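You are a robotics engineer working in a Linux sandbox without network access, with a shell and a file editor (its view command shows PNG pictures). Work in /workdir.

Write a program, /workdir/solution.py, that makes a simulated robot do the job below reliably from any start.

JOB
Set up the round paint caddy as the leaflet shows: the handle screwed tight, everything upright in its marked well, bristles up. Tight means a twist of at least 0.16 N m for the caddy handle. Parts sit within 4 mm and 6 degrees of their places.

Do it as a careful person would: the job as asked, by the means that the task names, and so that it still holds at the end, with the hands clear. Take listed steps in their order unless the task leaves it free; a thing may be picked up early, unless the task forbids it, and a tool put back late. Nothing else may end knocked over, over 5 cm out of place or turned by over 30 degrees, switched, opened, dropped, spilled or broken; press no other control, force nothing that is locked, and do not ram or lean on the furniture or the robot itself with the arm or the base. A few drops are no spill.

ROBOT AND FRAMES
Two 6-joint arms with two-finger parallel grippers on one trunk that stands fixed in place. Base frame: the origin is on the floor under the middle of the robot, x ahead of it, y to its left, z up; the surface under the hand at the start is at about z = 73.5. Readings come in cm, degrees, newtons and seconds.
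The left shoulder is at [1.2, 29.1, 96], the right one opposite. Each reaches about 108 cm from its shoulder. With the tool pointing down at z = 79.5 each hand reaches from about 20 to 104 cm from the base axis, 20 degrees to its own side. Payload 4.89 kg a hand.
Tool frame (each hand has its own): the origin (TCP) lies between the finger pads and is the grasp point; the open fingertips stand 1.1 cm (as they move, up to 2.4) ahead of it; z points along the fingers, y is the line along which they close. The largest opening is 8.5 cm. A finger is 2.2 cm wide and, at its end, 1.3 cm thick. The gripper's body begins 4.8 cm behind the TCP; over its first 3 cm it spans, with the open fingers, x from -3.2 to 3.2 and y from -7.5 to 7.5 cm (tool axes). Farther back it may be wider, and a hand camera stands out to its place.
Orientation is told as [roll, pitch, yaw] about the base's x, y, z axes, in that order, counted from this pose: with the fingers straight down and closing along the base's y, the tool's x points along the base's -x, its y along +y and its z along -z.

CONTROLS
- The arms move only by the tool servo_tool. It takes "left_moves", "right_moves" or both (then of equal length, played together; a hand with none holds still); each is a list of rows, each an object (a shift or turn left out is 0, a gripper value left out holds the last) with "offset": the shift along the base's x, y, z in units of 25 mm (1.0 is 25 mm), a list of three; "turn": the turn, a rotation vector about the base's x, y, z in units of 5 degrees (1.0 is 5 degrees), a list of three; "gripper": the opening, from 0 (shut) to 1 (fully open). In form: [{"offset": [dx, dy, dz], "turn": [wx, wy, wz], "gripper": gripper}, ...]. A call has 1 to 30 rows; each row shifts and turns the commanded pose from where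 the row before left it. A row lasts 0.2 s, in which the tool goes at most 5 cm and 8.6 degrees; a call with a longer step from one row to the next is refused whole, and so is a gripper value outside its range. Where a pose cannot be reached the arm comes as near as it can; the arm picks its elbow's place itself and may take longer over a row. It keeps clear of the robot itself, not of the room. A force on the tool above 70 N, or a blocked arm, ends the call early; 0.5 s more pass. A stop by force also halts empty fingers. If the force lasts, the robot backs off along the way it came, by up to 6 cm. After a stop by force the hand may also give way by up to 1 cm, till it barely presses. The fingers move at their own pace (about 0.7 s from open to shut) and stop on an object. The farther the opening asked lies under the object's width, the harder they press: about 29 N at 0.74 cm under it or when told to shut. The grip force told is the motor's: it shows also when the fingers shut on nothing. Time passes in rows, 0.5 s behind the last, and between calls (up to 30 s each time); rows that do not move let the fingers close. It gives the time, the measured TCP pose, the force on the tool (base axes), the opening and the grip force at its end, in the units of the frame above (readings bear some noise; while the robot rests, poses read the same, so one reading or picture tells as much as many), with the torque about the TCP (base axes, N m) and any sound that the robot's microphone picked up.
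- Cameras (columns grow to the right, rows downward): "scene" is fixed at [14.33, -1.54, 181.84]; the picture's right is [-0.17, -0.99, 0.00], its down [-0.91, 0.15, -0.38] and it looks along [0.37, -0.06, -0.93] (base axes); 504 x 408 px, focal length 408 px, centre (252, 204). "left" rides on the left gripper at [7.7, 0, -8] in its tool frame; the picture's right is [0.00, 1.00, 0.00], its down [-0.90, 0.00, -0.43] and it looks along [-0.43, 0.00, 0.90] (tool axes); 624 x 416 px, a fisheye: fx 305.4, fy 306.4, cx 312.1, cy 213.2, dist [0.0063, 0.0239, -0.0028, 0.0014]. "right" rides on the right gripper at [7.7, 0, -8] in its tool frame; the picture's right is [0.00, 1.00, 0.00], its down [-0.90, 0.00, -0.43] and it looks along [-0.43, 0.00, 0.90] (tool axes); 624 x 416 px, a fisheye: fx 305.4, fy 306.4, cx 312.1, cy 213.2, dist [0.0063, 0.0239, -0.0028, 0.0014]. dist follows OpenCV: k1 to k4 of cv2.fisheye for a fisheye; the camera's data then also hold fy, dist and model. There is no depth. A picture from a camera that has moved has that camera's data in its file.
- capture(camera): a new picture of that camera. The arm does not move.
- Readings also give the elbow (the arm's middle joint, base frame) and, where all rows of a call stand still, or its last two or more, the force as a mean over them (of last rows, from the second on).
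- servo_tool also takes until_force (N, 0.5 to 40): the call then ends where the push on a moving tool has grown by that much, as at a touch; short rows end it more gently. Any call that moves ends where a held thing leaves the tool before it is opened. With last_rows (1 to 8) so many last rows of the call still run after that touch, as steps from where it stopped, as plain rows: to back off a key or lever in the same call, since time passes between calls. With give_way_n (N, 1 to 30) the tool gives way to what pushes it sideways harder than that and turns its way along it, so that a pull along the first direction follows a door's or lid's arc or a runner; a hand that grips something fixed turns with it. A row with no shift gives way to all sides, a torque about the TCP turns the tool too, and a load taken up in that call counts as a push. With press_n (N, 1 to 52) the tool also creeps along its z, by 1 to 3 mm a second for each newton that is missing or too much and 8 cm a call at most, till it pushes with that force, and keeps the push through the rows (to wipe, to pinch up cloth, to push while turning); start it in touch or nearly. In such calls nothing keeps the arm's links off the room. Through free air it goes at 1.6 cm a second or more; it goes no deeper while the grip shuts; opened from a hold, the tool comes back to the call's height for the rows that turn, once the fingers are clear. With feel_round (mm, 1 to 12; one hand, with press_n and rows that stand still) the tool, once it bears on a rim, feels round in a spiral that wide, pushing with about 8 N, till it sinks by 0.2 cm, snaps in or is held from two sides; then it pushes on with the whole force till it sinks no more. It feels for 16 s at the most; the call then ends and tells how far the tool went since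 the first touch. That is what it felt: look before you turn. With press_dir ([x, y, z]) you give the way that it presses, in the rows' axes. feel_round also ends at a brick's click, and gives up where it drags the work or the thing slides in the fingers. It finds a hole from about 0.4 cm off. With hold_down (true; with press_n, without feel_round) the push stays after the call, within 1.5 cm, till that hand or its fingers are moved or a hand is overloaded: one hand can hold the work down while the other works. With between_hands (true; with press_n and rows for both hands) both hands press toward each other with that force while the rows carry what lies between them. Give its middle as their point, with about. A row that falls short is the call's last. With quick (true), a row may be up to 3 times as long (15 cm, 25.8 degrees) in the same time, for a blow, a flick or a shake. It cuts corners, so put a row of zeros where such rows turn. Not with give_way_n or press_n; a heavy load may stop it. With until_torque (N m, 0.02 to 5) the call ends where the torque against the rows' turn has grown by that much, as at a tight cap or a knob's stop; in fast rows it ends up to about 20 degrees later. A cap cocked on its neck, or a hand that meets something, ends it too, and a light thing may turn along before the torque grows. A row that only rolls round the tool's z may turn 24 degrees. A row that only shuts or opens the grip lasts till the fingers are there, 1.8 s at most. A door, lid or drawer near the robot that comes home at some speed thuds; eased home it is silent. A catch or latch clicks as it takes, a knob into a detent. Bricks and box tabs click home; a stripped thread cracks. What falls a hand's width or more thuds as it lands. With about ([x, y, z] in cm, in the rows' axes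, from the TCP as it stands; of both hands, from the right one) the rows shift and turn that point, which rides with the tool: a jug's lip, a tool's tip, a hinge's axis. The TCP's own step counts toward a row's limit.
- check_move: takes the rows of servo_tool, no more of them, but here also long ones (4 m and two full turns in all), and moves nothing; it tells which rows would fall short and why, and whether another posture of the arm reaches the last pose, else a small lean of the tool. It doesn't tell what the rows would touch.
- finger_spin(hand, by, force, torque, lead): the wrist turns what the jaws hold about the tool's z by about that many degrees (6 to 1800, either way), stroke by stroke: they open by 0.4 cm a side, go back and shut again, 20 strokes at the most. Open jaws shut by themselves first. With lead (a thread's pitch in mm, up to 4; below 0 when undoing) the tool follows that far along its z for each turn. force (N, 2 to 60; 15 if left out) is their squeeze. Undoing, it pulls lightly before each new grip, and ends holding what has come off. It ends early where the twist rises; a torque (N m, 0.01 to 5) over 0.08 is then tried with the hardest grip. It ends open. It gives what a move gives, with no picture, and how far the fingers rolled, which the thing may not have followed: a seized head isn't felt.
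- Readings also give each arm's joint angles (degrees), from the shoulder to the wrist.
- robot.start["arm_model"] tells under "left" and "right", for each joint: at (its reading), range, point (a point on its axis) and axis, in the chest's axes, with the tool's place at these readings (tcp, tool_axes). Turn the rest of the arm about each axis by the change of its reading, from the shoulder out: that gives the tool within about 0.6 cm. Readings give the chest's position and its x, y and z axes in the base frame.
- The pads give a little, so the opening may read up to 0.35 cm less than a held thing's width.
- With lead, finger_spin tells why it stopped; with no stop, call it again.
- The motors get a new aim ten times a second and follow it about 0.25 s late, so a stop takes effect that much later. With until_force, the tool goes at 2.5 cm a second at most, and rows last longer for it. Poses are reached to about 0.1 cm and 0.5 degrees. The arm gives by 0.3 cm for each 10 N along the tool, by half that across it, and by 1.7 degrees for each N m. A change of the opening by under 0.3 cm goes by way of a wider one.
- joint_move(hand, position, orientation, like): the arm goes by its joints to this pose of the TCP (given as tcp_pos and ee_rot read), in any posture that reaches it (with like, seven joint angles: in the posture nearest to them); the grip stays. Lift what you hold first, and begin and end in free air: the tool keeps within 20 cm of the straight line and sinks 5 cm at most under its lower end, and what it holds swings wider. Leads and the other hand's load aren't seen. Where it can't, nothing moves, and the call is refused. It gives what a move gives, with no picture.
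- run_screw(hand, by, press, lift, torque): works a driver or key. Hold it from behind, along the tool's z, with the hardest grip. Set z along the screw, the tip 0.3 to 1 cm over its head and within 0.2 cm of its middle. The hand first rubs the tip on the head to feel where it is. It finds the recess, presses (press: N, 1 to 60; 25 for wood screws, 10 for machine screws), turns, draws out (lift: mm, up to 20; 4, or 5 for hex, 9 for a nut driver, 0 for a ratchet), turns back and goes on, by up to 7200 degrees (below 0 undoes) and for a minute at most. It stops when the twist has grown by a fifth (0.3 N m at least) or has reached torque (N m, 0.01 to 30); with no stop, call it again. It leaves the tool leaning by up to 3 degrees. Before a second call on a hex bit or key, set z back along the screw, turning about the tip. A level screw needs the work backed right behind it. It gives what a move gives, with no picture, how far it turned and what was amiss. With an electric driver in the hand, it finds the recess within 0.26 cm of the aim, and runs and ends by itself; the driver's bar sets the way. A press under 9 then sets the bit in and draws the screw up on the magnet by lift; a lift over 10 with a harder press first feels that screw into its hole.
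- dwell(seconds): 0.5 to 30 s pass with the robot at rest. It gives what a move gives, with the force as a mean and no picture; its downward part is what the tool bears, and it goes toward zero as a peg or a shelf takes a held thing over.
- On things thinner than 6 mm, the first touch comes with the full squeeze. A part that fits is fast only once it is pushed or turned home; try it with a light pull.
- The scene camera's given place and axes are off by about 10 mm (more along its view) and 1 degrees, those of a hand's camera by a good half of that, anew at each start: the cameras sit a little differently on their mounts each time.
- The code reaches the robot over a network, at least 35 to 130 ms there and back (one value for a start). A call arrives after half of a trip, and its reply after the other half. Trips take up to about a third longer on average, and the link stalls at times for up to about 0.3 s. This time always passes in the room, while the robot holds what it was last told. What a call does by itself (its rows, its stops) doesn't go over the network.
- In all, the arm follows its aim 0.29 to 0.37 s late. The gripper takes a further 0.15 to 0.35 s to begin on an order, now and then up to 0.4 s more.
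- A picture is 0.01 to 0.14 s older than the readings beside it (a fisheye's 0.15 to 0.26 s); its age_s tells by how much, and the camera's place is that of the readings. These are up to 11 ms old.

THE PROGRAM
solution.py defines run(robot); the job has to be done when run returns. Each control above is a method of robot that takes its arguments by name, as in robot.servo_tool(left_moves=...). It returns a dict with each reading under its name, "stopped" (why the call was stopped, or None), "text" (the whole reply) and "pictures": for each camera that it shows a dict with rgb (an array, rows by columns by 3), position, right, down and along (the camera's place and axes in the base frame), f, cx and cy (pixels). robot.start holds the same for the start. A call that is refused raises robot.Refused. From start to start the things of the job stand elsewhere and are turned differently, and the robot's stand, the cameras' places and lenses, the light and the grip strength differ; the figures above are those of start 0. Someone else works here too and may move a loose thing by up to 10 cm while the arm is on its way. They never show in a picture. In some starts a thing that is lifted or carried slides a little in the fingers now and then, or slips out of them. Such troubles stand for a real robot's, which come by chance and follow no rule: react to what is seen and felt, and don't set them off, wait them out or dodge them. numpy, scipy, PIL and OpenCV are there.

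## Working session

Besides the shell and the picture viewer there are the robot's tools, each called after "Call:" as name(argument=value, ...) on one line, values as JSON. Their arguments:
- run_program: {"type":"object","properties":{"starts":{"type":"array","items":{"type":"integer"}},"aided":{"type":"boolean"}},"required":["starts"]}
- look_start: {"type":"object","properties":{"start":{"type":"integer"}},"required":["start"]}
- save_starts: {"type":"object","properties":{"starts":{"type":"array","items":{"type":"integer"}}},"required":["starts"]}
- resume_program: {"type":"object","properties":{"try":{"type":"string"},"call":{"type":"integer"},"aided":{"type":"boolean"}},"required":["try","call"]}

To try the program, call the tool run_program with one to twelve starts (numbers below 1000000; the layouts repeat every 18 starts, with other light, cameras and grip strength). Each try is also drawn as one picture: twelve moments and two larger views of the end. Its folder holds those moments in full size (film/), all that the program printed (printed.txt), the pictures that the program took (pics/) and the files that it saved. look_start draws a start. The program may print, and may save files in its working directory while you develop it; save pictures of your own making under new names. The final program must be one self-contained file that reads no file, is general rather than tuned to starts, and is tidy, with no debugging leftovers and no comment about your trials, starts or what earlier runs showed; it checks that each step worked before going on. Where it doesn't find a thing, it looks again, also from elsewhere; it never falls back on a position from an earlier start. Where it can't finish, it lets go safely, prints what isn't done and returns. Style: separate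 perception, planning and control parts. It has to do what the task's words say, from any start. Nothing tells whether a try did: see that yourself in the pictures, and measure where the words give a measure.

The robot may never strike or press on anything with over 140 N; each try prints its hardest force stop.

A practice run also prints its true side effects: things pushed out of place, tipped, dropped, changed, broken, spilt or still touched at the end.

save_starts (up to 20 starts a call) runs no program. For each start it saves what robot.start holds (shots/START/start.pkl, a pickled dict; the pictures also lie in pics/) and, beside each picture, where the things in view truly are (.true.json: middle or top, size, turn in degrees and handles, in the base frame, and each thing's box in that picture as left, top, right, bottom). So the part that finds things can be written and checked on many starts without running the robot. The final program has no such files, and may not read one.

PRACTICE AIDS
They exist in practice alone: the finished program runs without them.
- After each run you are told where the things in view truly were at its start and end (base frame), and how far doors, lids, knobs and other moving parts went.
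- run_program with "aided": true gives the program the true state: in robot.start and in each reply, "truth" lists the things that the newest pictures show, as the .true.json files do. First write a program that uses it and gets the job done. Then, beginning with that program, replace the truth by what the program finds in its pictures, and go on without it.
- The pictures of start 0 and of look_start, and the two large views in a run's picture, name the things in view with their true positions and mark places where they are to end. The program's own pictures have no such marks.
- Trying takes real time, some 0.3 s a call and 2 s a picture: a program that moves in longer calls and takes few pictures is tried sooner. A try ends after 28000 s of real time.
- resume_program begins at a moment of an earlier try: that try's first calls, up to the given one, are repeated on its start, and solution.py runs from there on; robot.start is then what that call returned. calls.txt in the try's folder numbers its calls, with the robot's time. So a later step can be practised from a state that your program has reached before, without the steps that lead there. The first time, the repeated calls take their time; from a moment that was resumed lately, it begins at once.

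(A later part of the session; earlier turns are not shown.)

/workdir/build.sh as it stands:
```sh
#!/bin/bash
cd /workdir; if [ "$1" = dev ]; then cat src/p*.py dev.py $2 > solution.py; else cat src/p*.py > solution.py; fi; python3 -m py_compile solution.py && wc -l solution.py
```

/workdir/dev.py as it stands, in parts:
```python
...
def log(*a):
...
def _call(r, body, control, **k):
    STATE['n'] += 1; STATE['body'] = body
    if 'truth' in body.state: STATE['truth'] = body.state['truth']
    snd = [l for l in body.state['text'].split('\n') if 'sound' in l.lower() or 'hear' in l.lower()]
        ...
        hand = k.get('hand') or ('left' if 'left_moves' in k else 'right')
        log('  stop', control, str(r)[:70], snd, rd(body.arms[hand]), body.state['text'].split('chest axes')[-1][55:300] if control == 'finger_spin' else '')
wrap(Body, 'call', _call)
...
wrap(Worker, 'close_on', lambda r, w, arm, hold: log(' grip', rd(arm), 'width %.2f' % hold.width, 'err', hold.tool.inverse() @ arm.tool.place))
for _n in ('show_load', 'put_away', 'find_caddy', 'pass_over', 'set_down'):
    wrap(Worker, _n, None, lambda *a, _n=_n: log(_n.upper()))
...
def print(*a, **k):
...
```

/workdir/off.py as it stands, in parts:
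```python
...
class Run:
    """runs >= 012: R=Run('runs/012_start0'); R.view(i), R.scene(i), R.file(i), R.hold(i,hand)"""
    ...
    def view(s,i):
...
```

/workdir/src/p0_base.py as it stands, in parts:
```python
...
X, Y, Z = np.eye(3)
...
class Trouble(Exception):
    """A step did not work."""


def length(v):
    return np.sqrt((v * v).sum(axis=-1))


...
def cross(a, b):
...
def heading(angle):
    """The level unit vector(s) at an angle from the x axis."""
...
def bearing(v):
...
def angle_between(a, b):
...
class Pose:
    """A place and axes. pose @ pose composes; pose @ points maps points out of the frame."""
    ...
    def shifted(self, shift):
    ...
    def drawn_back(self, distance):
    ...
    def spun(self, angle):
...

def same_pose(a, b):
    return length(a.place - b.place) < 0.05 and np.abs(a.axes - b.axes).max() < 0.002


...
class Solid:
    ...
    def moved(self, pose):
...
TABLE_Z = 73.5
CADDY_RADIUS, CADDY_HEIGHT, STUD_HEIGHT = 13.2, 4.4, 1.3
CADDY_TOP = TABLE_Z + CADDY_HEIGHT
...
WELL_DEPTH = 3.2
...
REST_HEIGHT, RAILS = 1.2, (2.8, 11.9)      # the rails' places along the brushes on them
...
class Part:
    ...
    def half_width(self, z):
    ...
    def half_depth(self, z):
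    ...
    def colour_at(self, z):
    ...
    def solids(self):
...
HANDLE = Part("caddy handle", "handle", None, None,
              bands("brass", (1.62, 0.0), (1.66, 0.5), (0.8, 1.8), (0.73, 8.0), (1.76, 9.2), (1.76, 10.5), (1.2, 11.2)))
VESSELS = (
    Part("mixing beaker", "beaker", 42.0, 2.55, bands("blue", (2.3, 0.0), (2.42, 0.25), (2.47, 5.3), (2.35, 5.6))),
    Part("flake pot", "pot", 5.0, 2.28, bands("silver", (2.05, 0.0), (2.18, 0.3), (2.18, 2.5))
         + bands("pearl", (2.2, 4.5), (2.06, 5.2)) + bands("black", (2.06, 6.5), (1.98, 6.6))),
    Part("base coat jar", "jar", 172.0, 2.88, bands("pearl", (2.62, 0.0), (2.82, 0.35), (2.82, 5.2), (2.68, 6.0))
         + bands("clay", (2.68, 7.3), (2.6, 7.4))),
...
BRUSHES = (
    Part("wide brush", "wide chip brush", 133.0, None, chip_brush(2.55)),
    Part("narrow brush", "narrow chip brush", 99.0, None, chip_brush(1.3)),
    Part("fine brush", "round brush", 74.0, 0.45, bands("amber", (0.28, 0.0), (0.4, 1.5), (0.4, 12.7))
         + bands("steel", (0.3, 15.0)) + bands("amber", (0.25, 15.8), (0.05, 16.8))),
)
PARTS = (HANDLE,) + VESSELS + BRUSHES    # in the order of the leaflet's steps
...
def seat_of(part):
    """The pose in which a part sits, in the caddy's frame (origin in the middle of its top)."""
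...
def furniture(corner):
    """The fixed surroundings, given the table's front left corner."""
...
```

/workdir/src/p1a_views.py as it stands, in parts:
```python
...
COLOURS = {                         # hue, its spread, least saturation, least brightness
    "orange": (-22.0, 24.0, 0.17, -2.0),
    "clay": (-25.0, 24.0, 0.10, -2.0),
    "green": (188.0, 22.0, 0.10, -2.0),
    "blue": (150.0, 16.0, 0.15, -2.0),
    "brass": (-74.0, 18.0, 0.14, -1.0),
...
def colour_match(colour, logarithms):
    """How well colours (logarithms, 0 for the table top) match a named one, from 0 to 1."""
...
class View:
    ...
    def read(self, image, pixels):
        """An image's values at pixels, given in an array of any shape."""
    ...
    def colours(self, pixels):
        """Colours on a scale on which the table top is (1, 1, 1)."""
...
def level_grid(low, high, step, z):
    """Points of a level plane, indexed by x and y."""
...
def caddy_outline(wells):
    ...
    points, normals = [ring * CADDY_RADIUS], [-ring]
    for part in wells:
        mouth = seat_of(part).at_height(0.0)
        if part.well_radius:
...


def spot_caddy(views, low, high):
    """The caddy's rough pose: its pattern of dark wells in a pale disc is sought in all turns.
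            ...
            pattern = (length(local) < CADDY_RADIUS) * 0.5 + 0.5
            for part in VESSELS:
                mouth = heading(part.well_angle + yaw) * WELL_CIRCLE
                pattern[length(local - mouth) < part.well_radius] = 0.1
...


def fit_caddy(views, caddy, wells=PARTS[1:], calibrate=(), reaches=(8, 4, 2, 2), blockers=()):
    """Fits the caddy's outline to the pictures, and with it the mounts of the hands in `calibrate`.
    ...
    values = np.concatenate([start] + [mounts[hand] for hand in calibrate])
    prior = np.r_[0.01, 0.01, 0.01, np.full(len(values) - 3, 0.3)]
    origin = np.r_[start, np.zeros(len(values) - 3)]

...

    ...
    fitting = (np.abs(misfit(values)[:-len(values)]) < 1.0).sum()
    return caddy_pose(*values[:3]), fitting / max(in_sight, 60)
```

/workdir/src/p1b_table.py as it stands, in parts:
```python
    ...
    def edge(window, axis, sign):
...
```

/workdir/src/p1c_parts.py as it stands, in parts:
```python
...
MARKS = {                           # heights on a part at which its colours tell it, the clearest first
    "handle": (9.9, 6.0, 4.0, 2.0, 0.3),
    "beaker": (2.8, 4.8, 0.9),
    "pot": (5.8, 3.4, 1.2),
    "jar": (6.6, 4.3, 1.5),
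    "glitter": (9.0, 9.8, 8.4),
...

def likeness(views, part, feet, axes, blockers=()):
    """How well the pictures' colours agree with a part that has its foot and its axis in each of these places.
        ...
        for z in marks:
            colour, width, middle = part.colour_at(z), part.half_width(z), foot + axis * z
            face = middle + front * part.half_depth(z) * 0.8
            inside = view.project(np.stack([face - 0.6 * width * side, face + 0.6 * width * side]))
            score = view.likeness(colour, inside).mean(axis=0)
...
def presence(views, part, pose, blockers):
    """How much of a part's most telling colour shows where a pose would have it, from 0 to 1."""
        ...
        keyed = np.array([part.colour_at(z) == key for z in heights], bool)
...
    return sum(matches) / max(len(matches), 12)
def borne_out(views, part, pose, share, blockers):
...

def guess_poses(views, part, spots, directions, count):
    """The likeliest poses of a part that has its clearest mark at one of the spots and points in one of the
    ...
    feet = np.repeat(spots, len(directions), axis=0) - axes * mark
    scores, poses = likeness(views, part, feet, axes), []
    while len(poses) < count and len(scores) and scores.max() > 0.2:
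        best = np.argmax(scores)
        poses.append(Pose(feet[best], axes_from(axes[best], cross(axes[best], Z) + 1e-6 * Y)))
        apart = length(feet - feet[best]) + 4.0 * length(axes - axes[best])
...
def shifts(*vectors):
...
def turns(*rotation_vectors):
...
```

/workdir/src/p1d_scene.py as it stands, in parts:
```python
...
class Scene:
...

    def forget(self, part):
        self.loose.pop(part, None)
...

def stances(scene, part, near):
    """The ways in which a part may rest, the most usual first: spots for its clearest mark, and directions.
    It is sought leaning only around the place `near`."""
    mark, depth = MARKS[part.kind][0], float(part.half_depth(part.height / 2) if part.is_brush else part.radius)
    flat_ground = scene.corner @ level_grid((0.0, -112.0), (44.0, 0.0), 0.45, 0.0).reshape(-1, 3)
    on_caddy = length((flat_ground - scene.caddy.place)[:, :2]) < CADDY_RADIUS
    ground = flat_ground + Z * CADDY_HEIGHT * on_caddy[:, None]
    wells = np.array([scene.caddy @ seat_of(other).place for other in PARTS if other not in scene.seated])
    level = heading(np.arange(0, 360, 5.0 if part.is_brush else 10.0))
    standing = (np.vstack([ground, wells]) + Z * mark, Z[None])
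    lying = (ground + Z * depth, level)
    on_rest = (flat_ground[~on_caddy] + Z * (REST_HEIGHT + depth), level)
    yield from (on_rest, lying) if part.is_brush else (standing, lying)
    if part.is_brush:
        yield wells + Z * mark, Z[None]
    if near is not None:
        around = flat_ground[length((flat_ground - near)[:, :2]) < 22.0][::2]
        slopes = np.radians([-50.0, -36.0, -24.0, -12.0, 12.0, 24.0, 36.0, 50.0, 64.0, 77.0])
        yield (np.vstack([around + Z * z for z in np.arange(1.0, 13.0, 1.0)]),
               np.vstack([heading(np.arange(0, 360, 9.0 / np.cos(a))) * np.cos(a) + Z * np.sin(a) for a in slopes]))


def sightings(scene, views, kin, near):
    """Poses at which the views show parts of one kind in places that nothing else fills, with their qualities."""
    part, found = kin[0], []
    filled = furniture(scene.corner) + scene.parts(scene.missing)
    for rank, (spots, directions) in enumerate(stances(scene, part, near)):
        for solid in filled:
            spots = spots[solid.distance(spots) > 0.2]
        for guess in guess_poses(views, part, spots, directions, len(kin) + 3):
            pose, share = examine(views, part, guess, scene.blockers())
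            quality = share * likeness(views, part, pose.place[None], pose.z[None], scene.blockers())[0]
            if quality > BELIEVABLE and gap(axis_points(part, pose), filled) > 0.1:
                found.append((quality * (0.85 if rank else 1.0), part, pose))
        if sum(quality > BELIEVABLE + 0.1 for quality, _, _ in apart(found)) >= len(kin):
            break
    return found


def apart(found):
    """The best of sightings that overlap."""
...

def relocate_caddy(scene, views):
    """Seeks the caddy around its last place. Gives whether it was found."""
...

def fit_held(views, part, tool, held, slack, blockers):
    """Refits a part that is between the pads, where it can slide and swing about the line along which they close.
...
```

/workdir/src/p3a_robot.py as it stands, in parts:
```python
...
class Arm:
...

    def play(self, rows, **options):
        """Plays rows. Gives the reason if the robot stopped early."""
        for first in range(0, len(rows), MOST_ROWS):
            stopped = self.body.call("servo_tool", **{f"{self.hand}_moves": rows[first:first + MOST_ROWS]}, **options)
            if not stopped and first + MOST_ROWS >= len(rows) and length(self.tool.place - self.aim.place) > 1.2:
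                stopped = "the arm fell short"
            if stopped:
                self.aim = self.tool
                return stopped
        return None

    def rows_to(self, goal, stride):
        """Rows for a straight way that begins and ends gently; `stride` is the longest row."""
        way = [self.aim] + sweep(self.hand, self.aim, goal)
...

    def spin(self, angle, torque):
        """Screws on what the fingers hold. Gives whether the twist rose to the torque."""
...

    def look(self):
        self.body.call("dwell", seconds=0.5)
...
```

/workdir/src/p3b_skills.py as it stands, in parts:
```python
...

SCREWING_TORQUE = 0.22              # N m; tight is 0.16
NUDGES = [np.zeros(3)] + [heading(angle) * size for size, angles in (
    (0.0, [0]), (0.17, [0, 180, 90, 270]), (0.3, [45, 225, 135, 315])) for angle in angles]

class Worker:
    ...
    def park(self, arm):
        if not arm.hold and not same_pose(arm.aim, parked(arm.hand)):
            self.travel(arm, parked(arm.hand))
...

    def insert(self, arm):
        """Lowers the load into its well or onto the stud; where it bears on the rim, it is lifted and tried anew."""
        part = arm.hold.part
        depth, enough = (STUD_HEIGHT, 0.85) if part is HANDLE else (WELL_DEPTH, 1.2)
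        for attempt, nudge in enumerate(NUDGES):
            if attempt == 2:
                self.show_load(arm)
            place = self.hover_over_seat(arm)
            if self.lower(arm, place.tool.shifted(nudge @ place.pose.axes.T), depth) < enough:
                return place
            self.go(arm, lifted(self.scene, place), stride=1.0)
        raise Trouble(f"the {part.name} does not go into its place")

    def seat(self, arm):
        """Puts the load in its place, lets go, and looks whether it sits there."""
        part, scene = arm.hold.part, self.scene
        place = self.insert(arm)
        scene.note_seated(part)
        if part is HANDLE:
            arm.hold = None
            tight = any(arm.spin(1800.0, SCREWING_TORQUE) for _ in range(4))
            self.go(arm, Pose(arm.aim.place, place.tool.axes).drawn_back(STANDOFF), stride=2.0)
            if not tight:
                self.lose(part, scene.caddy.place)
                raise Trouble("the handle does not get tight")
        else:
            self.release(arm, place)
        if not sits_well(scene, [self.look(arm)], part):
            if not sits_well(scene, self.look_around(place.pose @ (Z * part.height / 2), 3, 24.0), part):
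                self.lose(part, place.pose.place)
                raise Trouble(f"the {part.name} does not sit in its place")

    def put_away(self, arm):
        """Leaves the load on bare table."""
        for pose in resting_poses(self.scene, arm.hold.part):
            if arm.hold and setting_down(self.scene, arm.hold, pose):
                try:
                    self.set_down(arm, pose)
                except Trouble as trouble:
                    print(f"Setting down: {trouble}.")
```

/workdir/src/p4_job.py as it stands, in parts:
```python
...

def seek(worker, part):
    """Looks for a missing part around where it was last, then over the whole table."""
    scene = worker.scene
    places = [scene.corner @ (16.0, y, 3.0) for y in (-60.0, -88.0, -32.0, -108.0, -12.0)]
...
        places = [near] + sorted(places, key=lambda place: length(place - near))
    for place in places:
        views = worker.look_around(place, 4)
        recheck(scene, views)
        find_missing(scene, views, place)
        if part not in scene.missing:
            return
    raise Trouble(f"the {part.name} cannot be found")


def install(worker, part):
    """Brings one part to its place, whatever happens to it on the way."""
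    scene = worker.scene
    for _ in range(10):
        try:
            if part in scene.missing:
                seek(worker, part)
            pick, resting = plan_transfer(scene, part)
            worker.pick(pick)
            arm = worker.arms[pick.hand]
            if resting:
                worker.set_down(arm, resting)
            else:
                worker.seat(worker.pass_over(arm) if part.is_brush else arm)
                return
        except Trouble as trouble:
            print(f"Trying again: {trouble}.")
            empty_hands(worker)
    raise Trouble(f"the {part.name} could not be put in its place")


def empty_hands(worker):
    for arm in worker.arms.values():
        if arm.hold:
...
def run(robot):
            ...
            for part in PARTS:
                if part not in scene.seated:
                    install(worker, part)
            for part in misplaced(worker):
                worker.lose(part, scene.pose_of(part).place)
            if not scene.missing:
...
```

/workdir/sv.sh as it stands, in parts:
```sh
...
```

View /workdir/v/a.png

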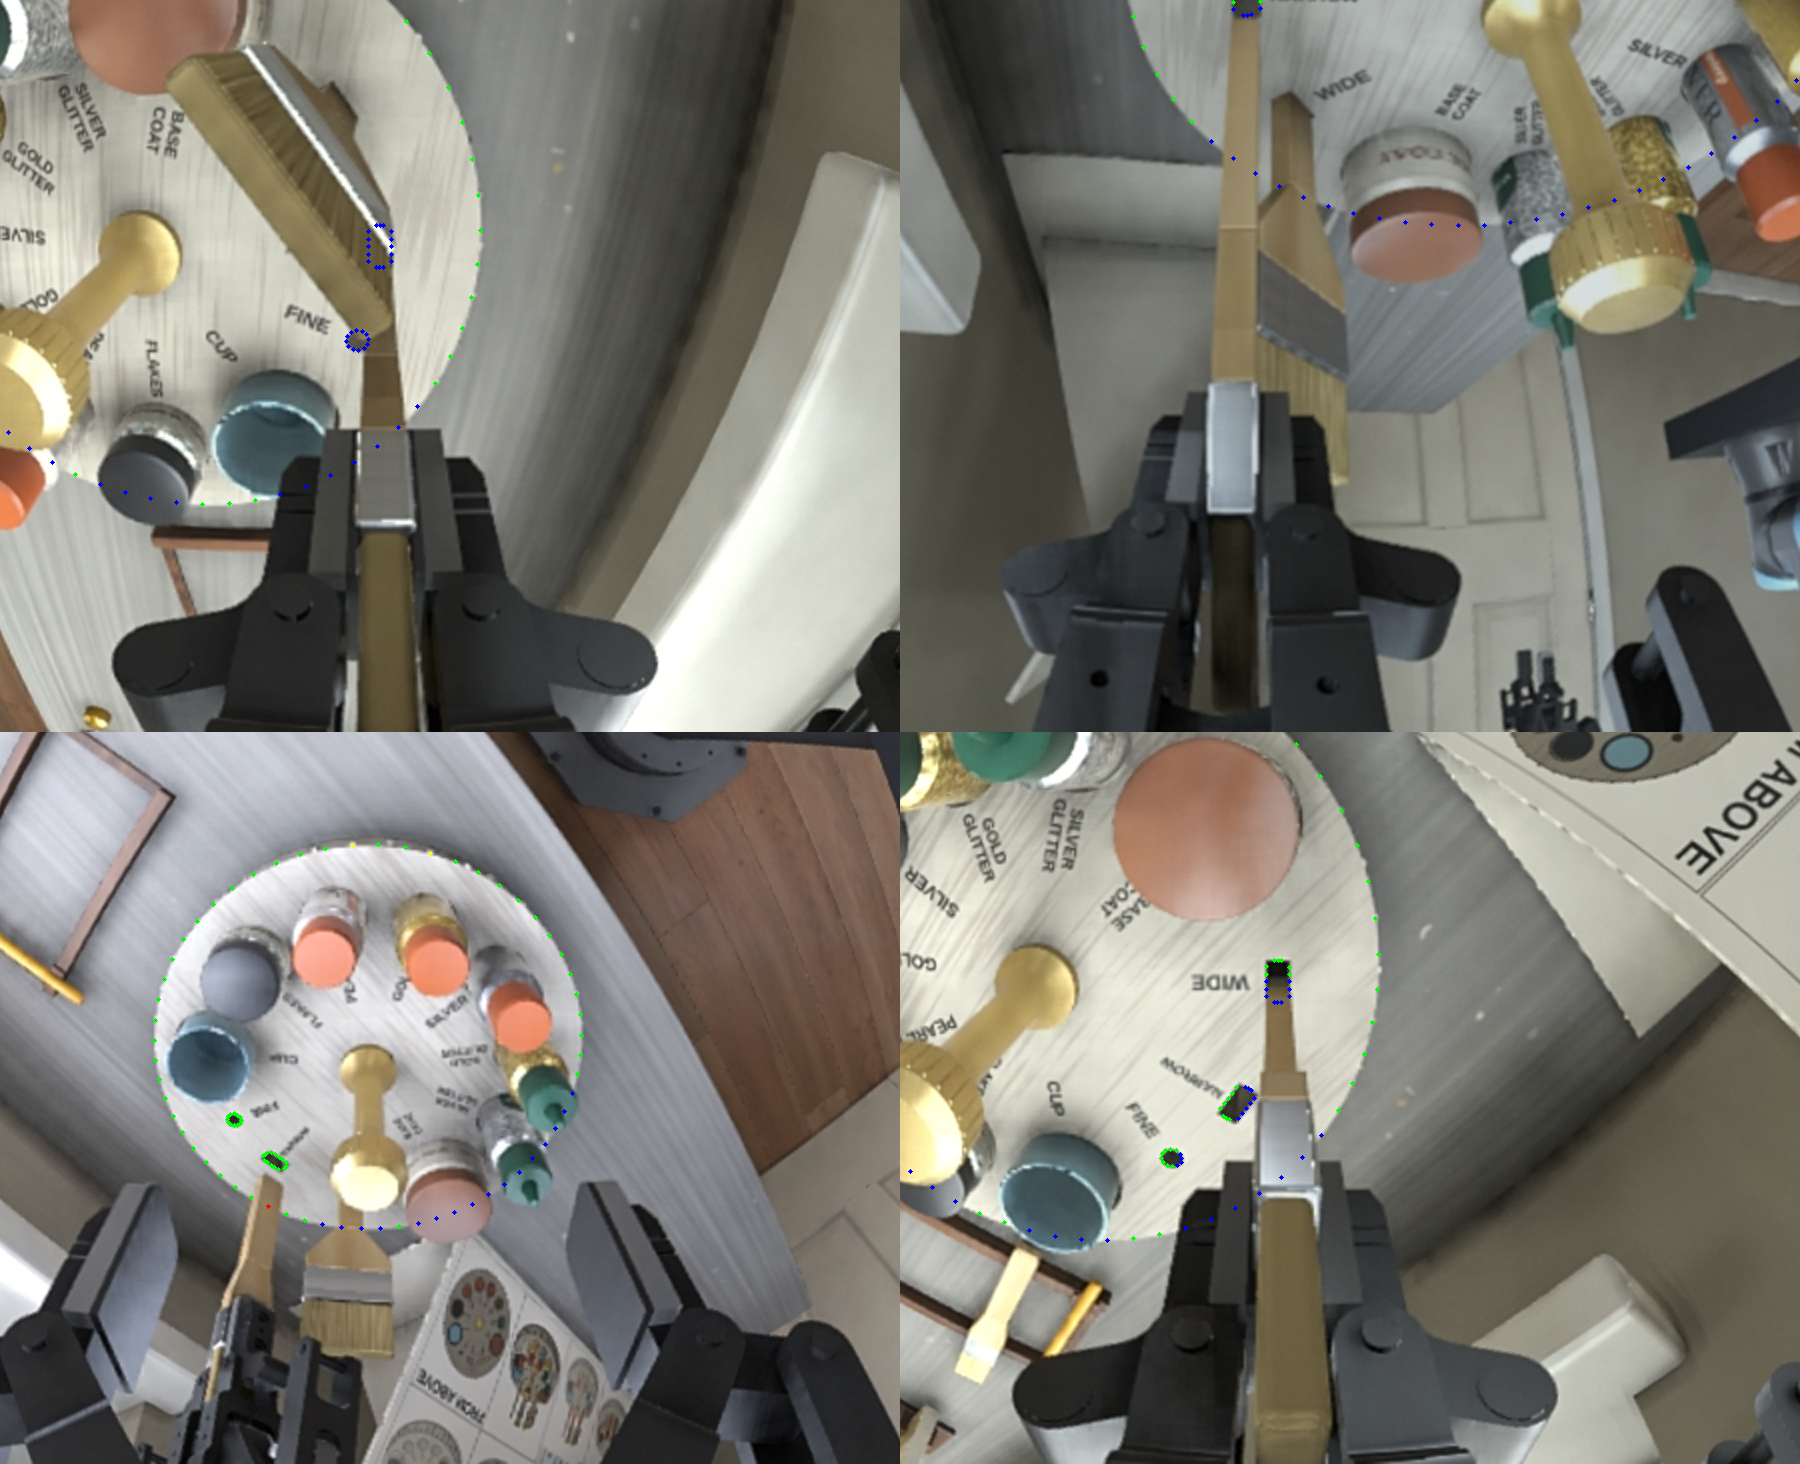

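```bash
cd /workdir && grep -h -B2 "fell short" runs/012_start[469]/log.txt | cut -c1-200 | grep -v "^--" | head -12; cat > e4.py <<'E'
exec(open('/workdir/off.py').read())
import json,re
for st in (4,6,9):
    R=Run(f'runs/012_start{st}')
    for l in open(f'runs/012_start{st}/log.txt'):
        if 'fell short' in l:
            n=int(l[1:].split(']')[0]); i=next(k for k,v in enumerate(R.V) if v['n']>n)
            for k in (i-1,i):
                v=R.V[k]; t=Pose(*v['tool']); p=posture(v['hand'],t); print(st,n,k,v['n'],v['hand'],t.place,t.z,'st %.0f roll %.0f bend %.0f'%(p.stretch,p.roll,p.bend), 'other', v['other'][0][0])
E
python3 e4.py; ./sv.sh 012_start9 2 1.0 65 66 67 68
```

```text
[913]  recheck v235,236,237,238 missing ['narrow brush']
[913]  find_missing v235,236,237,238 missing ['narrow brush'] {}
[914] >>> Trying again: the right hand was stopped: the arm fell short.
[962]  recheck v251,252,253,254 missing ['narrow brush']
[962]  find_missing v251,252,253,254 missing ['narrow brush'] {}
[964] >>> Trying again: the left hand was stopped: the arm fell short.
[868]  find_missing v204,205,206,207 missing ['narrow brush'] {}
[868] >>> Trying again: the narrow brush cannot be found.
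[879] >>> Trying again: the left hand was stopped: the arm fell short.
[1026]  find_missing v255,256,257,258 missing ['narrow brush'] {}
[1026] >>> Trying again: the narrow brush cannot be found.
[1027] >>> Trying again: the right hand was stopped: the arm fell short.
4 914 238 913 right [ 76.72 -63.99  95.64] [-0.02  0.04 -1.  ] st 68 roll 122 bend 2 other [ 48.43  51.32 106.19]
4 914 239 917 right [ 61.01 -27.9   95.2 ] [ 0.04 -0.   -1.  ] st 50 roll -1 bend -0 other [ 48.44  51.31 106.19]
4 964 254 962 right [ 76.66 -63.03  95.38] [-0.01  0.04 -1.  ] st 67 roll 122 bend 2 other [ 48.44  51.31 106.19]
4 964 255 968 right [ 61.11 -27.78  95.36] [ 0.04  0.   -1.  ] st 50 roll -1 bend 0 other [ 47.93  51.78 107.28]
6 879 210 878 left [48.06 32.34 95.15] [ 0.04 -0.02 -1.  ] st 38 roll -57 bend -2 other [ 47.61 -52.64 106.61]
6 879 211 882 left [46.14 28.73 95.44] [ 0.04 -0.   -1.  ] st 37 roll -0 bend -0 other [ 47.61 -52.64 106.61]
6 1027 258 1026 right [ 61.29 -49.2   94.98] [-0.01  0.03 -1.  ] st 50 roll 116 bend 2 other [ 47.61  51.4  106.88]
6 1027 259 1031 left [45.85 28.13 94.97] [ 0.04  0.01 -1.  ] st 37 roll 0 bend 1 other [ 48.08 -51.91 106.99]
9 658 166 657 left [72.7  -0.16 94.8 ] [ 0.01  0.04 -1.  ] st 72 roll 72 bend 2 other [ 47.84 -52.53 106.57]
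9 658 167 661 left [70.57  5.6  95.33] [ 0.05  0.   -1.  ] st 66 roll 19 bend 1 other [ 47.84 -52.54 106.57]
9 877 235 876 right [ 69.99 -47.95  94.69] [ 0.04  0.01 -1.  ] st 57 roll 17 bend 1 other [ 47.96  51.26 106.54]
9 877 236 881 left [70.47  4.87 94.89] [ 0.05  0.01 -1.  ] st 66 roll 19 bend 2 other [ 48.07 -51.96 107.08]
```

View /workdir/v/a.png

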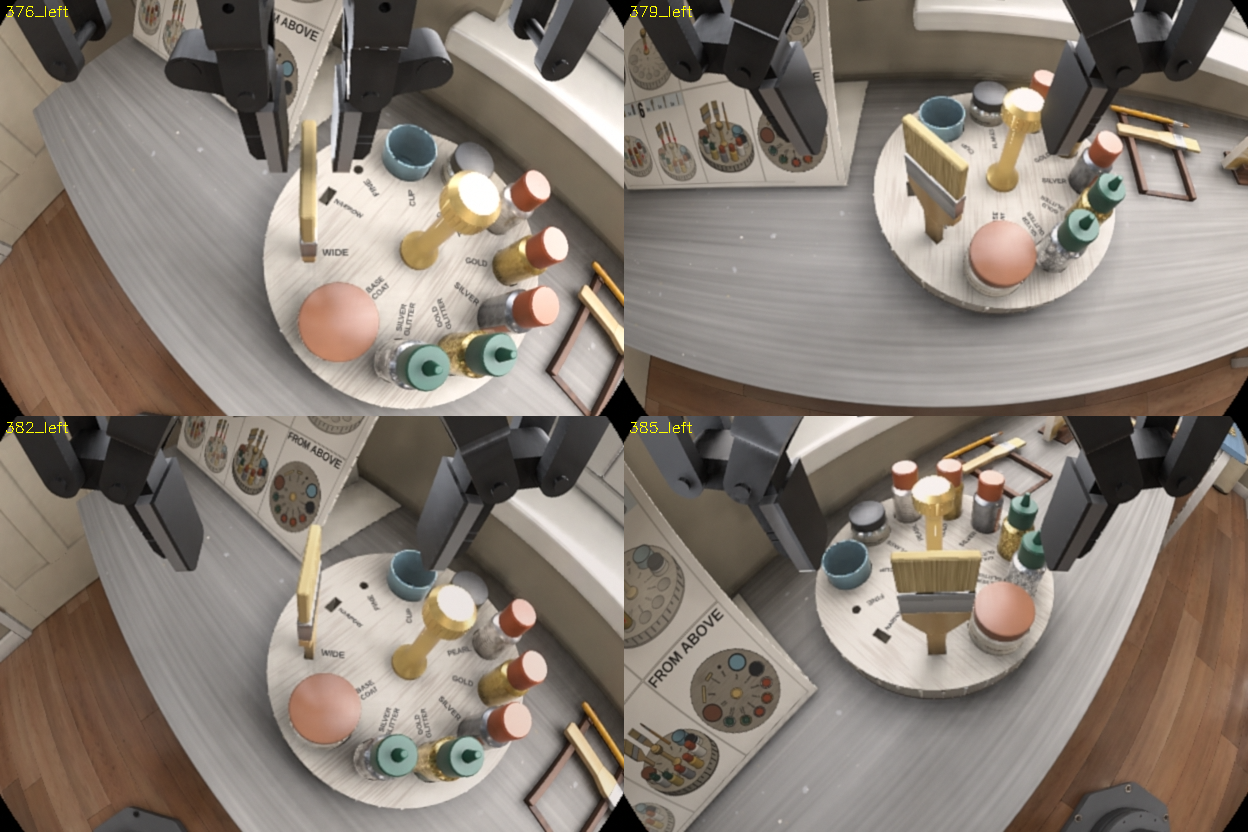

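```bash
cd /workdir && grep -h -A2 "finger_spin" runs/012_start[46]/log.txt | cut -c1-220 | grep -i "roll\|strokes" | head; grep -n "rolled" exp*.py | head -3; cat > ed.py <<'E'
def sub(p,a,b):
    p='/workdir/src/'+p if '/' not in p else p
    import glob; p=glob.glob(p+'*')[0]
    s=open(p).read(); assert s.count(a)==1,(p,s.count(a),a); open(p,'w').write(s.replace(a,b))
def between(p,a,b,new):
    import glob; p=glob.glob('/workdir/src/'+p+'*')[0]; s=open(p).read(); i=s.index(a); j=s.index(b,i) if b else len(s); open(p,'w').write(s[:i]+new+s[j:])
E
python3 - <<'E'
from ed import *
sub('p1a','prior = np.r_[0.01, 0.01, 0.01,','prior = np.r_[0.01, 0.01, 1.0,')
sub('p1a','max(in_sight, 60)','max(in_sight, 16)')
sub('p1a','def spot_caddy(views, low, high):','def spot_caddy(views, low, high, wells=VESSELS):')
sub('p1a','''            for part in VESSELS:
                mouth = heading''','''            for part in wells:
                mouth = heading''')
sub('p1c','''        matches += list(colour_match(key if key in COLOURS else "silver", np.log(colours[keyed] + 0.05)))''',
'''        logarithms = np.log(colours[keyed] + 0.05)
        unshaded = logarithms - np.minimum(logarithms.mean(axis=1, keepdims=True), 0.0)
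        matches += list(colour_match(key if key in COLOURS else "silver", unshaded))''')
sub('p1c','def likeness(views, part, feet, axes, blockers=()):','def likeness(views, part, feet, axes, blockers=(), on_edge=False):')
sub('p1c','''            colour, width, middle = part.colour_at(z), part.half_width(z), foot + axis * z
            face = middle + front * part.half_depth(z) * 0.8
''','''            colour, middle = part.colour_at(z), foot + axis * z
            width, depth = (part.half_width(z), part.half_depth(z))[::-1 if on_edge else 1]
            face = middle + front * depth * 0.8
''')
sub('p1c','def guess_poses(views, part, spots, directions, count):','def guess_poses(views, part, spots, directions, count, on_edge=False):')
sub('p1c','scores, poses = likeness(views, part, feet, axes), []','scores, poses = likeness(views, part, feet, axes, on_edge=on_edge), []')
sub('p1c','cross(axes[best], Z) + 1e-6 * Y)))','cross(axes[best], Z) + 1e-6 * Y)).spun(90.0 * on_edge))')
between('p1d','def stances','def apart','''def stances(scene, part, near):
    """The ways in which a part may rest, the most usual first: spots for its clearest mark, directions, and
    whether it is a flat brush on its edge. It is sought leaning only around the place `near`."""
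    mark, depth = MARKS[part.kind][0], float(part.half_depth(part.height / 2) if part.is_brush else part.radius)
    flat_ground = scene.corner @ level_grid((0.0, -112.0), (44.0, 0.0), 0.45, 0.0).reshape(-1, 3)
    on_caddy = length((flat_ground - scene.caddy.place)[:, :2]) < CADDY_RADIUS
    ground = flat_ground + Z * CADDY_HEIGHT * on_caddy[:, None]
    level = heading(np.arange(0, 360, 5.0 if part.is_brush else 10.0))
    if part.is_brush:
        yield flat_ground[~on_caddy] + Z * (REST_HEIGHT + depth), level, False
    else:
        wells = np.array([scene.caddy @ seat_of(other).place for other in PARTS if other not in scene.seated])
        yield np.vstack([ground, wells]) + Z * mark, Z[None], False
    yield ground + Z * depth, level, False
    if part.flat:
        yield ground + Z * part.radius, level, True
    if near is not None:
        around = flat_ground[length((flat_ground - near)[:, :2]) < 22.0][::2]
        slopes = np.radians([-50.0, -36.0, -24.0, -12.0, 12.0, 24.0, 36.0, 50.0, 64.0, 77.0])
        directions = [heading(np.arange(0, 360, 9.0 / np.cos(a))) * np.cos(a) + Z * np.sin(a) for a in slopes]
        yield np.vstack([around + Z * z for z in np.arange(1.0, 13.0, 1.0)]), np.vstack(directions), False


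def sightings(scene, views, kin, near):
    """Poses at which the views show parts of one kind in places that nothing else fills, with their qualities."""
    part, found, blockers = kin[0], [], scene.blockers()
    filled = furniture(scene.corner) + scene.parts(scene.missing)
    for rank, (spots, directions, on_edge) in enumerate(stances(scene, part, near)):
        for solid in filled:
            spots = spots[solid.distance(spots) > 0.2]
        for guess in guess_poses(views, part, spots, directions, len(kin) + 3, on_edge):
            pose, share = examine(views, part, guess, blockers)
            quality = share * likeness(views, part, pose.place[None], pose.z[None], blockers, on_edge)[0]
            if quality > BELIEVABLE and gap(axis_points(part, pose), filled) > 0.1:
                found.append((quality * (0.85 if rank else 1.0), part, pose))
        if sum(quality > BELIEVABLE + 0.1 for quality, _, _ in apart(found)) >= len(kin):
            break
    return found


''')
between('p1d','def relocate_caddy','def fit_held','''def caddy_by_load(scene, views):
    """The caddy's rough pose, told by the handle and the vessels that it bears."""
    def agreement(parts, poses):
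        feet = {part: np.array([pose @ seat_of(part).place for pose in poses]) for part in parts}
        return sum(likeness(views, part, feet[part], np.tile(Z, (len(poses), 1))) for part in parts)

    place = scene.caddy.place
    poses = [Pose(spot) for spot in level_grid(place[:2] - 13.0, place[:2] + 13.0, 0.4, CADDY_TOP).reshape(-1, 3)]
    middle = poses[np.argmax(agreement([HANDLE], poses))]
    poses = [middle.spun(yaw) for yaw in range(0, 360, 2)]
    return poses[np.argmax(agreement(scene.seated - set(BRUSHES), poses))]


def relocate_caddy(scene, views):
    """Seeks the caddy around its last place. Gives whether it was found."""
    before, empty = scene.caddy, [part for part in VESSELS if part not in scene.seated]
    by_wells = len(empty) > len(VESSELS) / 2
    around = before.place[:2] - 13.0, before.place[:2] + 13.0
    for guess in (before, spot_caddy(views, *around, empty)[0] if by_wells else caddy_by_load(scene, views)):
        scene.caddy = guess
        pose, share = fit_caddy(views, guess, scene.empty_wells(), reaches=(10, 8, 5, 3, 2), blockers=scene.parts())
        if share > 0.7:
            scene.caddy = pose
            return True
    scene.caddy = before
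    return False


def seat_fit(scene, views, part):
    """The pose in which the pictures show a part at its seat, or None if they do not show it there.
    It takes more than one picture to tell its height and its lean."""
    seat, blockers = scene.caddy @ seat_of(part), scene.blockers([part])
    views, freedoms = best_views(views, part, seat, 3), shifts(0.2 * X, 0.2 * Y)
    if len(views) > 1:
        freedoms += shifts(0.7 * Z) + turns(4.0 * X, 4.0 * Y) * part.is_brush
    pose, share = fit_part(views, part, seat, freedoms, seat.place + Z * WELL_DEPTH / 2, blockers)
    return pose if borne_out(views, part, pose, share, blockers) else None


def sits_well(scene, views, part):
    pose, seat = seat_fit(scene, views, part), scene.caddy @ seat_of(part)
    return bool(pose) and length(pose.place - seat.place) < 0.5 and angle_between(pose.z, Z) < 6.0


''')
between('p3a','    def play','    def rows_to','''    def play(self, rows, **options):
        """Plays rows. Gives the reason if the robot stopped early."""
        stopped = None
        while rows and not stopped:
            stopped = self.body.call("servo_tool", **{f"{self.hand}_moves": rows[:MOST_ROWS]}, **options)
            rows = rows[MOST_ROWS:]
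        if not stopped and length(self.tool.place - self.aim.place) > 1.2:
            stopped = "the arm fell short"
        if stopped or not same_pose(self.tool, self.aim, 0.25):
            self.aim = self.tool
        return stopped

''')
between('p3a','    def spin','    def look','''    def screw(self, angle, torque):
        """Screws what is between the fingers in or, with an angle below 0, out, until the twist rises to the torque.
        Gives whether it did, and how far the fingers rolled."""
        rolled = 0.0
        for _ in range(6):
            by = float(np.copysign(min(abs(angle) - rolled, 1800.0), angle))
            self.body.call("finger_spin", hand=self.hand, by=by, force=20.0, torque=torque, lead=float(np.sign(angle)))
            self.aim, rolled = self.tool, rolled + abs(self.body.state["fingers rolled"])
            tight = "rose to the torque" in self.body.state["text"]
            if tight or rolled > abs(angle) - 30.0:
                break
        return tight, rolled

''')
sub('p0','''def same_pose(a, b):
    return length(a.place - b.place) < 0.05 and np.abs(a.axes - b.axes).max() < 0.002''','''def same_pose(a, b, within=0.05):
    """Whether no point near two poses lies farther apart in them than about `within`."""
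    return length(a.place - b.place) < within and np.abs(a.axes - b.axes).max() < within / 15.0''')
sub('p0','''    """A step did not work."""
''','''    """A step did not work."""


class DeadEnd(Trouble):
    """A step did not work, and trying it again would not help."""
''')
sub('p3b','not same_pose(arm.aim, parked(arm.hand))','not same_pose(arm.aim, parked(arm.hand), 1.0)')
between('p3b','    def insert','    def put_away','''    def insert(self, arm):
        """Lowers the load into its well or onto the stud. Where it bears on the rim or gives way in the fingers,
        it is lifted and tried anew."""
        part = arm.hold.part
        depth, enough = (STUD_HEIGHT, 0.85) if part is HANDLE else (WELL_DEPTH, 1.2)
        for attempt, nudge in enumerate(NUDGES):
            if attempt == 2:
                self.show_load(arm)
            place = self.hover_over_seat(arm)
            above = self.lower(arm, place.tool.shifted(nudge @ place.pose.axes.T), depth)
            if above < enough and not self.has_slid(arm, self.look(arm)):
                return place
            self.go(arm, lifted(self.scene, place), stride=1.0)
        raise Trouble(f"the {part.name} does not go into its place")

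    def screw_in(self, arm):
        """Screws the handle tight. If it binds before it can be home, it is unscrewed and taken off."""
        hold, place = arm.hold, self.insert(arm)
        arm.hold = None
        tight, rolled = arm.screw(3.0 * THREAD_TURN, SCREWING_TORQUE)
        if tight and rolled < THREAD_TURN / 3.0:
            arm.screw(-rolled - 360.0, 2.0 * SCREWING_TORQUE)
            arm.grip(0.0)
            arm.hold = hold
            self.go(arm, arm.aim.shifted(Z * (STUD_HEIGHT + HOVER)), stride=0.4, until_force=8.0)
            raise Trouble("the handle binds on its thread")
        self.scene.note_seated(HANDLE)
        self.go(arm, Pose(arm.aim.place, place.tool.axes).drawn_back(STANDOFF), stride=2.0)
        if not tight:
            self.lose(HANDLE, self.scene.caddy.place)
            raise Trouble("the handle does not get tight")

    def seat(self, arm):
        """Puts the load in its well, lets go, and looks whether it sits there."""
        part, place = arm.hold.part, self.insert(arm)
        self.scene.note_seated(part)
        self.release(arm, place)
        if not sits_well(self.scene, [self.look(arm)], part):
            self.scene.doubt(part)

''')
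sub('p3b','''SCREWING_TORQUE = 0.22              # N m; tight is 0.16
''','''SCREWING_TORQUE = 0.22              # N m; tight is 0.16
THREAD_TURN = 1450.0                # from where the handle's thread takes until it is home
''')
sub('p1d','''    def forget(self, part):''','''    def doubt(self, part):
        """The part has to be sought; until it is found, its last place still counts as filled."""
        self.note(part, self.pose_of(part))
        self.missing.add(part)

    def forget(self, part):''')
between('p4','def seek','def empty_hands','''def seek(worker, part):
    """Looks for a missing part around where it was last, then over the whole table."""
    scene = worker.scene
    places = [scene.corner @ (16.0, y, 3.0) for y in (-60.0, -88.0, -32.0, -108.0, -12.0)]
    last = scene.loose[part] @ (Z * part.height / 2) if part in scene.loose else worker.lost_at.get(part)
    if last is not None:
        near = np.r_[last[:2], TABLE_Z + 3.0]
        places = [near] + sorted(places, key=lambda place: length(place - near))
    for place, distance in [(place, 30.0) for place in places] + [(place, 24.0) for place in places[:2]]:
        views = worker.look_around(place, 4, distance)
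        if part is not HANDLE and sits_well(scene, views, part):
            return scene.note_seated(part)
        recheck(scene, views)
        find_missing(scene, views, place)
        if part not in scene.missing:
            return None
    raise DeadEnd(f"the {part.name} cannot be found")


def transfer(worker, part):
    """Takes a part, and seats it or sets it down where it can be taken better."""
    pick, resting = plan_transfer(worker.scene, part)
    worker.pick(pick)
    arm = worker.arms[pick.hand]
    if resting:
        worker.set_down(arm, resting)
    elif part is HANDLE:
        worker.screw_in(arm)
    else:
        worker.seat(worker.pass_over(arm) if part.is_brush else arm)


def install(worker, part):
    """Brings one part to its place, whatever happens to it on the way."""
    for _ in range(16):
        if part in worker.scene.seated:
            return
        try:
            (seek if part in worker.scene.missing else transfer)(worker, part)
        except DeadEnd:
            raise
        except Trouble as trouble:
            print(f"Trying again: {trouble}.")
            empty_hands(worker)
    raise DeadEnd(f"the {part.name} could not be put in its place")


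''')
sub('p4','''                if part not in scene.seated:
                    install(worker, part)
''','''                install(worker, part)
''')
sub('p4','''worker.lose(part, scene.pose_of(part).place)''','''scene.doubt(part)''')
sub('./dev.py',"'show_load', 'put_away',","'show_load', 'put_away', 'screw_in',")
sub('./dev.py',"body.state['text'].split('chest axes')[-1][55:300] if control","{q: body.state[q] for q in body.state if 'roll' in q} if control")
E
cat > e5.py <<'E'
exec(open('/workdir/off.py').read())
import time
B={p.name.split()[0]:p for p in BRUSHES}
for st,ids,p in ((0,[69],'wide'),(4,[69],'wide'),(9,[65],'wide'),(9,[66,67,68],'wide'),(4,[70,71,72],'wide')):
    R=Run(f'runs/012_start{st}'); V=[R.view(i) for i in ids]; sc=R.scene(ids[0]); p=B[p]; q=seat_fit(sc,V,p); s=sc.caddy@seat_of(p)
    print(st,ids,q and (q.place-s.place,angle_between(q.z,Z)),presence(V,p,s,sc.blockers([p])), 'narrow', sits_well(sc,V,B['narrow']))
for st,i,h in ((0,79,'left'),(4,82,'right'),(0,110,'left'),(0,126,'left')):
    R=Run(f'runs/012_start{st}'); v=R.view(i); sc=R.scene(i); H=R.hold(i,h); c=sc.caddy; bl=[s.moved(H.pose) for s in H.part.solids()]
    print(track_caddy(sc,v,bl),sc.caddy.place-c.place,bearing(sc.caddy.x)-bearing(c.x),end=' | ')
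    for d in (2*X,2*Y,-4*X,-3*Y,5*X+5*Y): sc.caddy=c.shifted(d); print(track_caddy(sc,v,bl),end=' ')
    print()
for st,ids in ((0,[80,81,82]),(4,[83,84,85])):
    R=Run(f'runs/012_start{st}'); V=[R.view(i) for i in ids]; sc=R.scene(ids[0]); c=sc.caddy
    for d in (2*X,-7*Y+4*X):
        t=time.time(); sc.caddy=c.shifted(d).spun(12); print(relocate_caddy(sc,V),sc.caddy.place-c.place,bearing(sc.caddy.x)-bearing(c.x),'%.1fs'%(time.time()-t))
for st in (0,4,6):
    R=Run(f'runs/012_start{st}'); i=[k for k,v in enumerate(R.V) if v['tag']=='set_down'][-1]; V=[R.view(k) for k in range(i+1,i+5)]; sc=R.scene(i+1); p=B['narrow']
    t=time.time(); find_missing(sc,V,sc.loose[p].place); print(st,i,p in sc.missing,sc.loose[p]@(Z*8.4),sc.loose[p].x,sc.loose[p].z,'%.1fs'%(time.time()-t))
    h=plan_pick(sc,p); print(h and (h.hand,h.tool.z,h.cost,h.width))
E
export OMP_NUM_THREADS=1 OPENBLAS_NUM_THREADS=1; python3 e5.py
```

```text
[63]   stop finger_spin None [] r [82.05 -8.82 88.59] [   0.4    0.3 -134.3] F[ 0.7  0.6 -0.3] o5.27 ingers rolled: 1050.0
strokes: 7
[64]   stop finger_spin the twist at the wrist rose to the torque asked for [] r [82.03 -8.86 88.5 ] [-0.3 -0.8  8. ] F[-0.2  0.  -0.2] o5.19 ingers rolled: 385.0
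strokes: 5
[66]   stop finger_spin None [] r [61.18  4.7  88.73] [   0.2    0.1 -122.1] F[-0.7  0.1 -0.7] o5.37 ingers rolled: 1050.0
strokes: 7
[67]   stop finger_spin the twist at the wrist rose to the torque asked for [] r [61.09  4.66 88.7 ] [-0.2 -0.1 25.8] F[ 0.6 -0.6  0. ] o5.28 ingers rolled: 381.0
strokes: 5
0 [69] (array([ 0.09, -0.16,  0.  ]), 0.00011459347208369784) 1.0 narrow False
4 [69] (array([ 0.2 , -0.15,  0.  ]), 0.00011459665254114654) 0.972973 narrow False
9 [65] None 1.0 narrow False
9 [66, 67, 68] (array([-0.  , -0.  , -0.22]), 0.656608347697186) 0.9598777 narrow False
4 [70, 71, 72] (array([ 0.06,  0.16, -0.03]), 0.4913679667333862) 0.9534873 narrow False
True [ 0.03 -0.02  0.  ] -0.00012929912691106438 | True True False False False 
True [0.02 0.07 0.  ] -0.15363961168783646 | False True False False False 
True [ 0.01 -0.05  0.  ] -2.925342337789516e-05 | True True False False False 
True [ 0.03 -0.06  0.  ] 5.142244523881345e-05 | True True False False False 
True [0.01 0.01 0.  ] -0.1883565758002419 0.9s
True [0.01 0.   0.  ] -0.030312387422469556 0.7s
True [-0.05  0.03  0.  ] 0.06650804015717426 1.3s
True [-0.05  0.03  0.  ] 0.15840914960935493 0.7s
0 130 False [48.69 15.7  74.8 ] [ 1.   -0.08  0.  ] [0.08 1.   0.  ] 13.5s
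('right', array([ 0., -0., -1.]), np.float64(1.7160508411676816), 0.84)
4 102 False [ 65.58 -27.7   74.8 ] [-1.    0.06  0.  ] [-0.06 -1.    0.  ] 13.6s
('left', array([ 0.17, -0.01, -0.98]), np.float64(2.491391208171407), 0.84)
6 135 False [53.87 28.68 74.8 ] [ 0.99 -0.11  0.  ] [0.11 0.99 0.  ] 12.4s
('right', array([ 0., -0., -1.]), np.float64(1.6834295364996372), 0.84)
```

```bash
cd /workdir && grep -rh "rolled" runs/00*/log.txt runs/00*/printed.txt 2>/dev/null | cut -c1-300 | head -5; cat > e5.py <<'E'
exec(open('/workdir/off.py').read())
for st,i,h in ((0,79,'left'),(4,82,'right'),(0,110,'left')):
    R=Run(f'runs/012_start{st}'); v=R.view(i); sc=R.scene(i); H=R.hold(i,h); c=sc.caddy; bl=[s.moved(H.pose) for s in H.part.solids()]
    for d in (2*X,2*Y,-2*X,-2*Y,-3*Y,3*Y,4*X): sc.caddy=c.shifted(d); print(track_caddy(sc,v,bl) and (sc.caddy.place-c.place)[:2],end=' ')
    print()
R=Run('runs/012_start9'); v=R.view(65); sc=R.scene(65); p=BRUSHES[0]
print(fit_part([v],p,sc.pose_of(p),shifts(.2*X,.2*Y),blockers=sc.blockers([p]))[1])
E
export OMP_NUM_THREADS=1 OPENBLAS_NUM_THREADS=1; python3 e5.py; grep -n "dwell\|capture" runs/012_start0/calls.txt | head -3; sed -n '296,304p' runs/012_start0/calls.txt; grep -n "PLAN wide" runs/012*/log.txt | cut -c1-100
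```

```text
fingers rolled: 360.0
fingers rolled: 360.0
fingers rolled: 360.0
fingers rolled: 360.0
fingers rolled: 360.0
[ 0.02 -0.02] [ 0.02 -0.01] False [ 0.03 -0.01] False False False 
False [0.02 0.06] False [0.02 0.06] False False False 
[ 0.01 -0.05] [-0.   -0.03] False [ 0.01 -0.04] False False False 
0.3218390804597701
4:4 10.7 s dwell
5:5 10.8 s capture
7:7 14.3 s dwell
296 703.6 s servo_tool
297 704.7 s dwell
298 704.8 s capture
299 711.6 s servo_tool
300 715.6 s servo_tool
301 716.6 s dwell
302 716.7 s capture
303 718.1 s servo_tool
304 721.6 s servo_tool
runs/012_start0/log.txt:75:[298] PLAN wide brush right lean 90 cost 2.0  t 704.7 cpu 123 mem 309 14:
runs/012_start4/log.txt:66:[312] PLAN wide brush right lean 90 cost 2.2  t 729.0 cpu 100 mem 333 14:
runs/012_start6/log.txt:80:[362] PLAN wide brush right lean 90 cost 2.3  t 802.3 cpu 129 mem 311 14:
runs/012_start9/log.txt:68:[292] PLAN wide brush right lean 90 cost 2.2  t 670.2 cpu 107 mem 332 14:
```

```bash
cd /workdir && python3 - <<'E'
from ed import *
sub('./dev.py',"    if 'truth' in body.state:","    if body.state['clock'] > 1900: raise SystemError('too long')\n    if 'truth' in body.state:")
E
./build.sh dev
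```

```text
2178 solution.py
```

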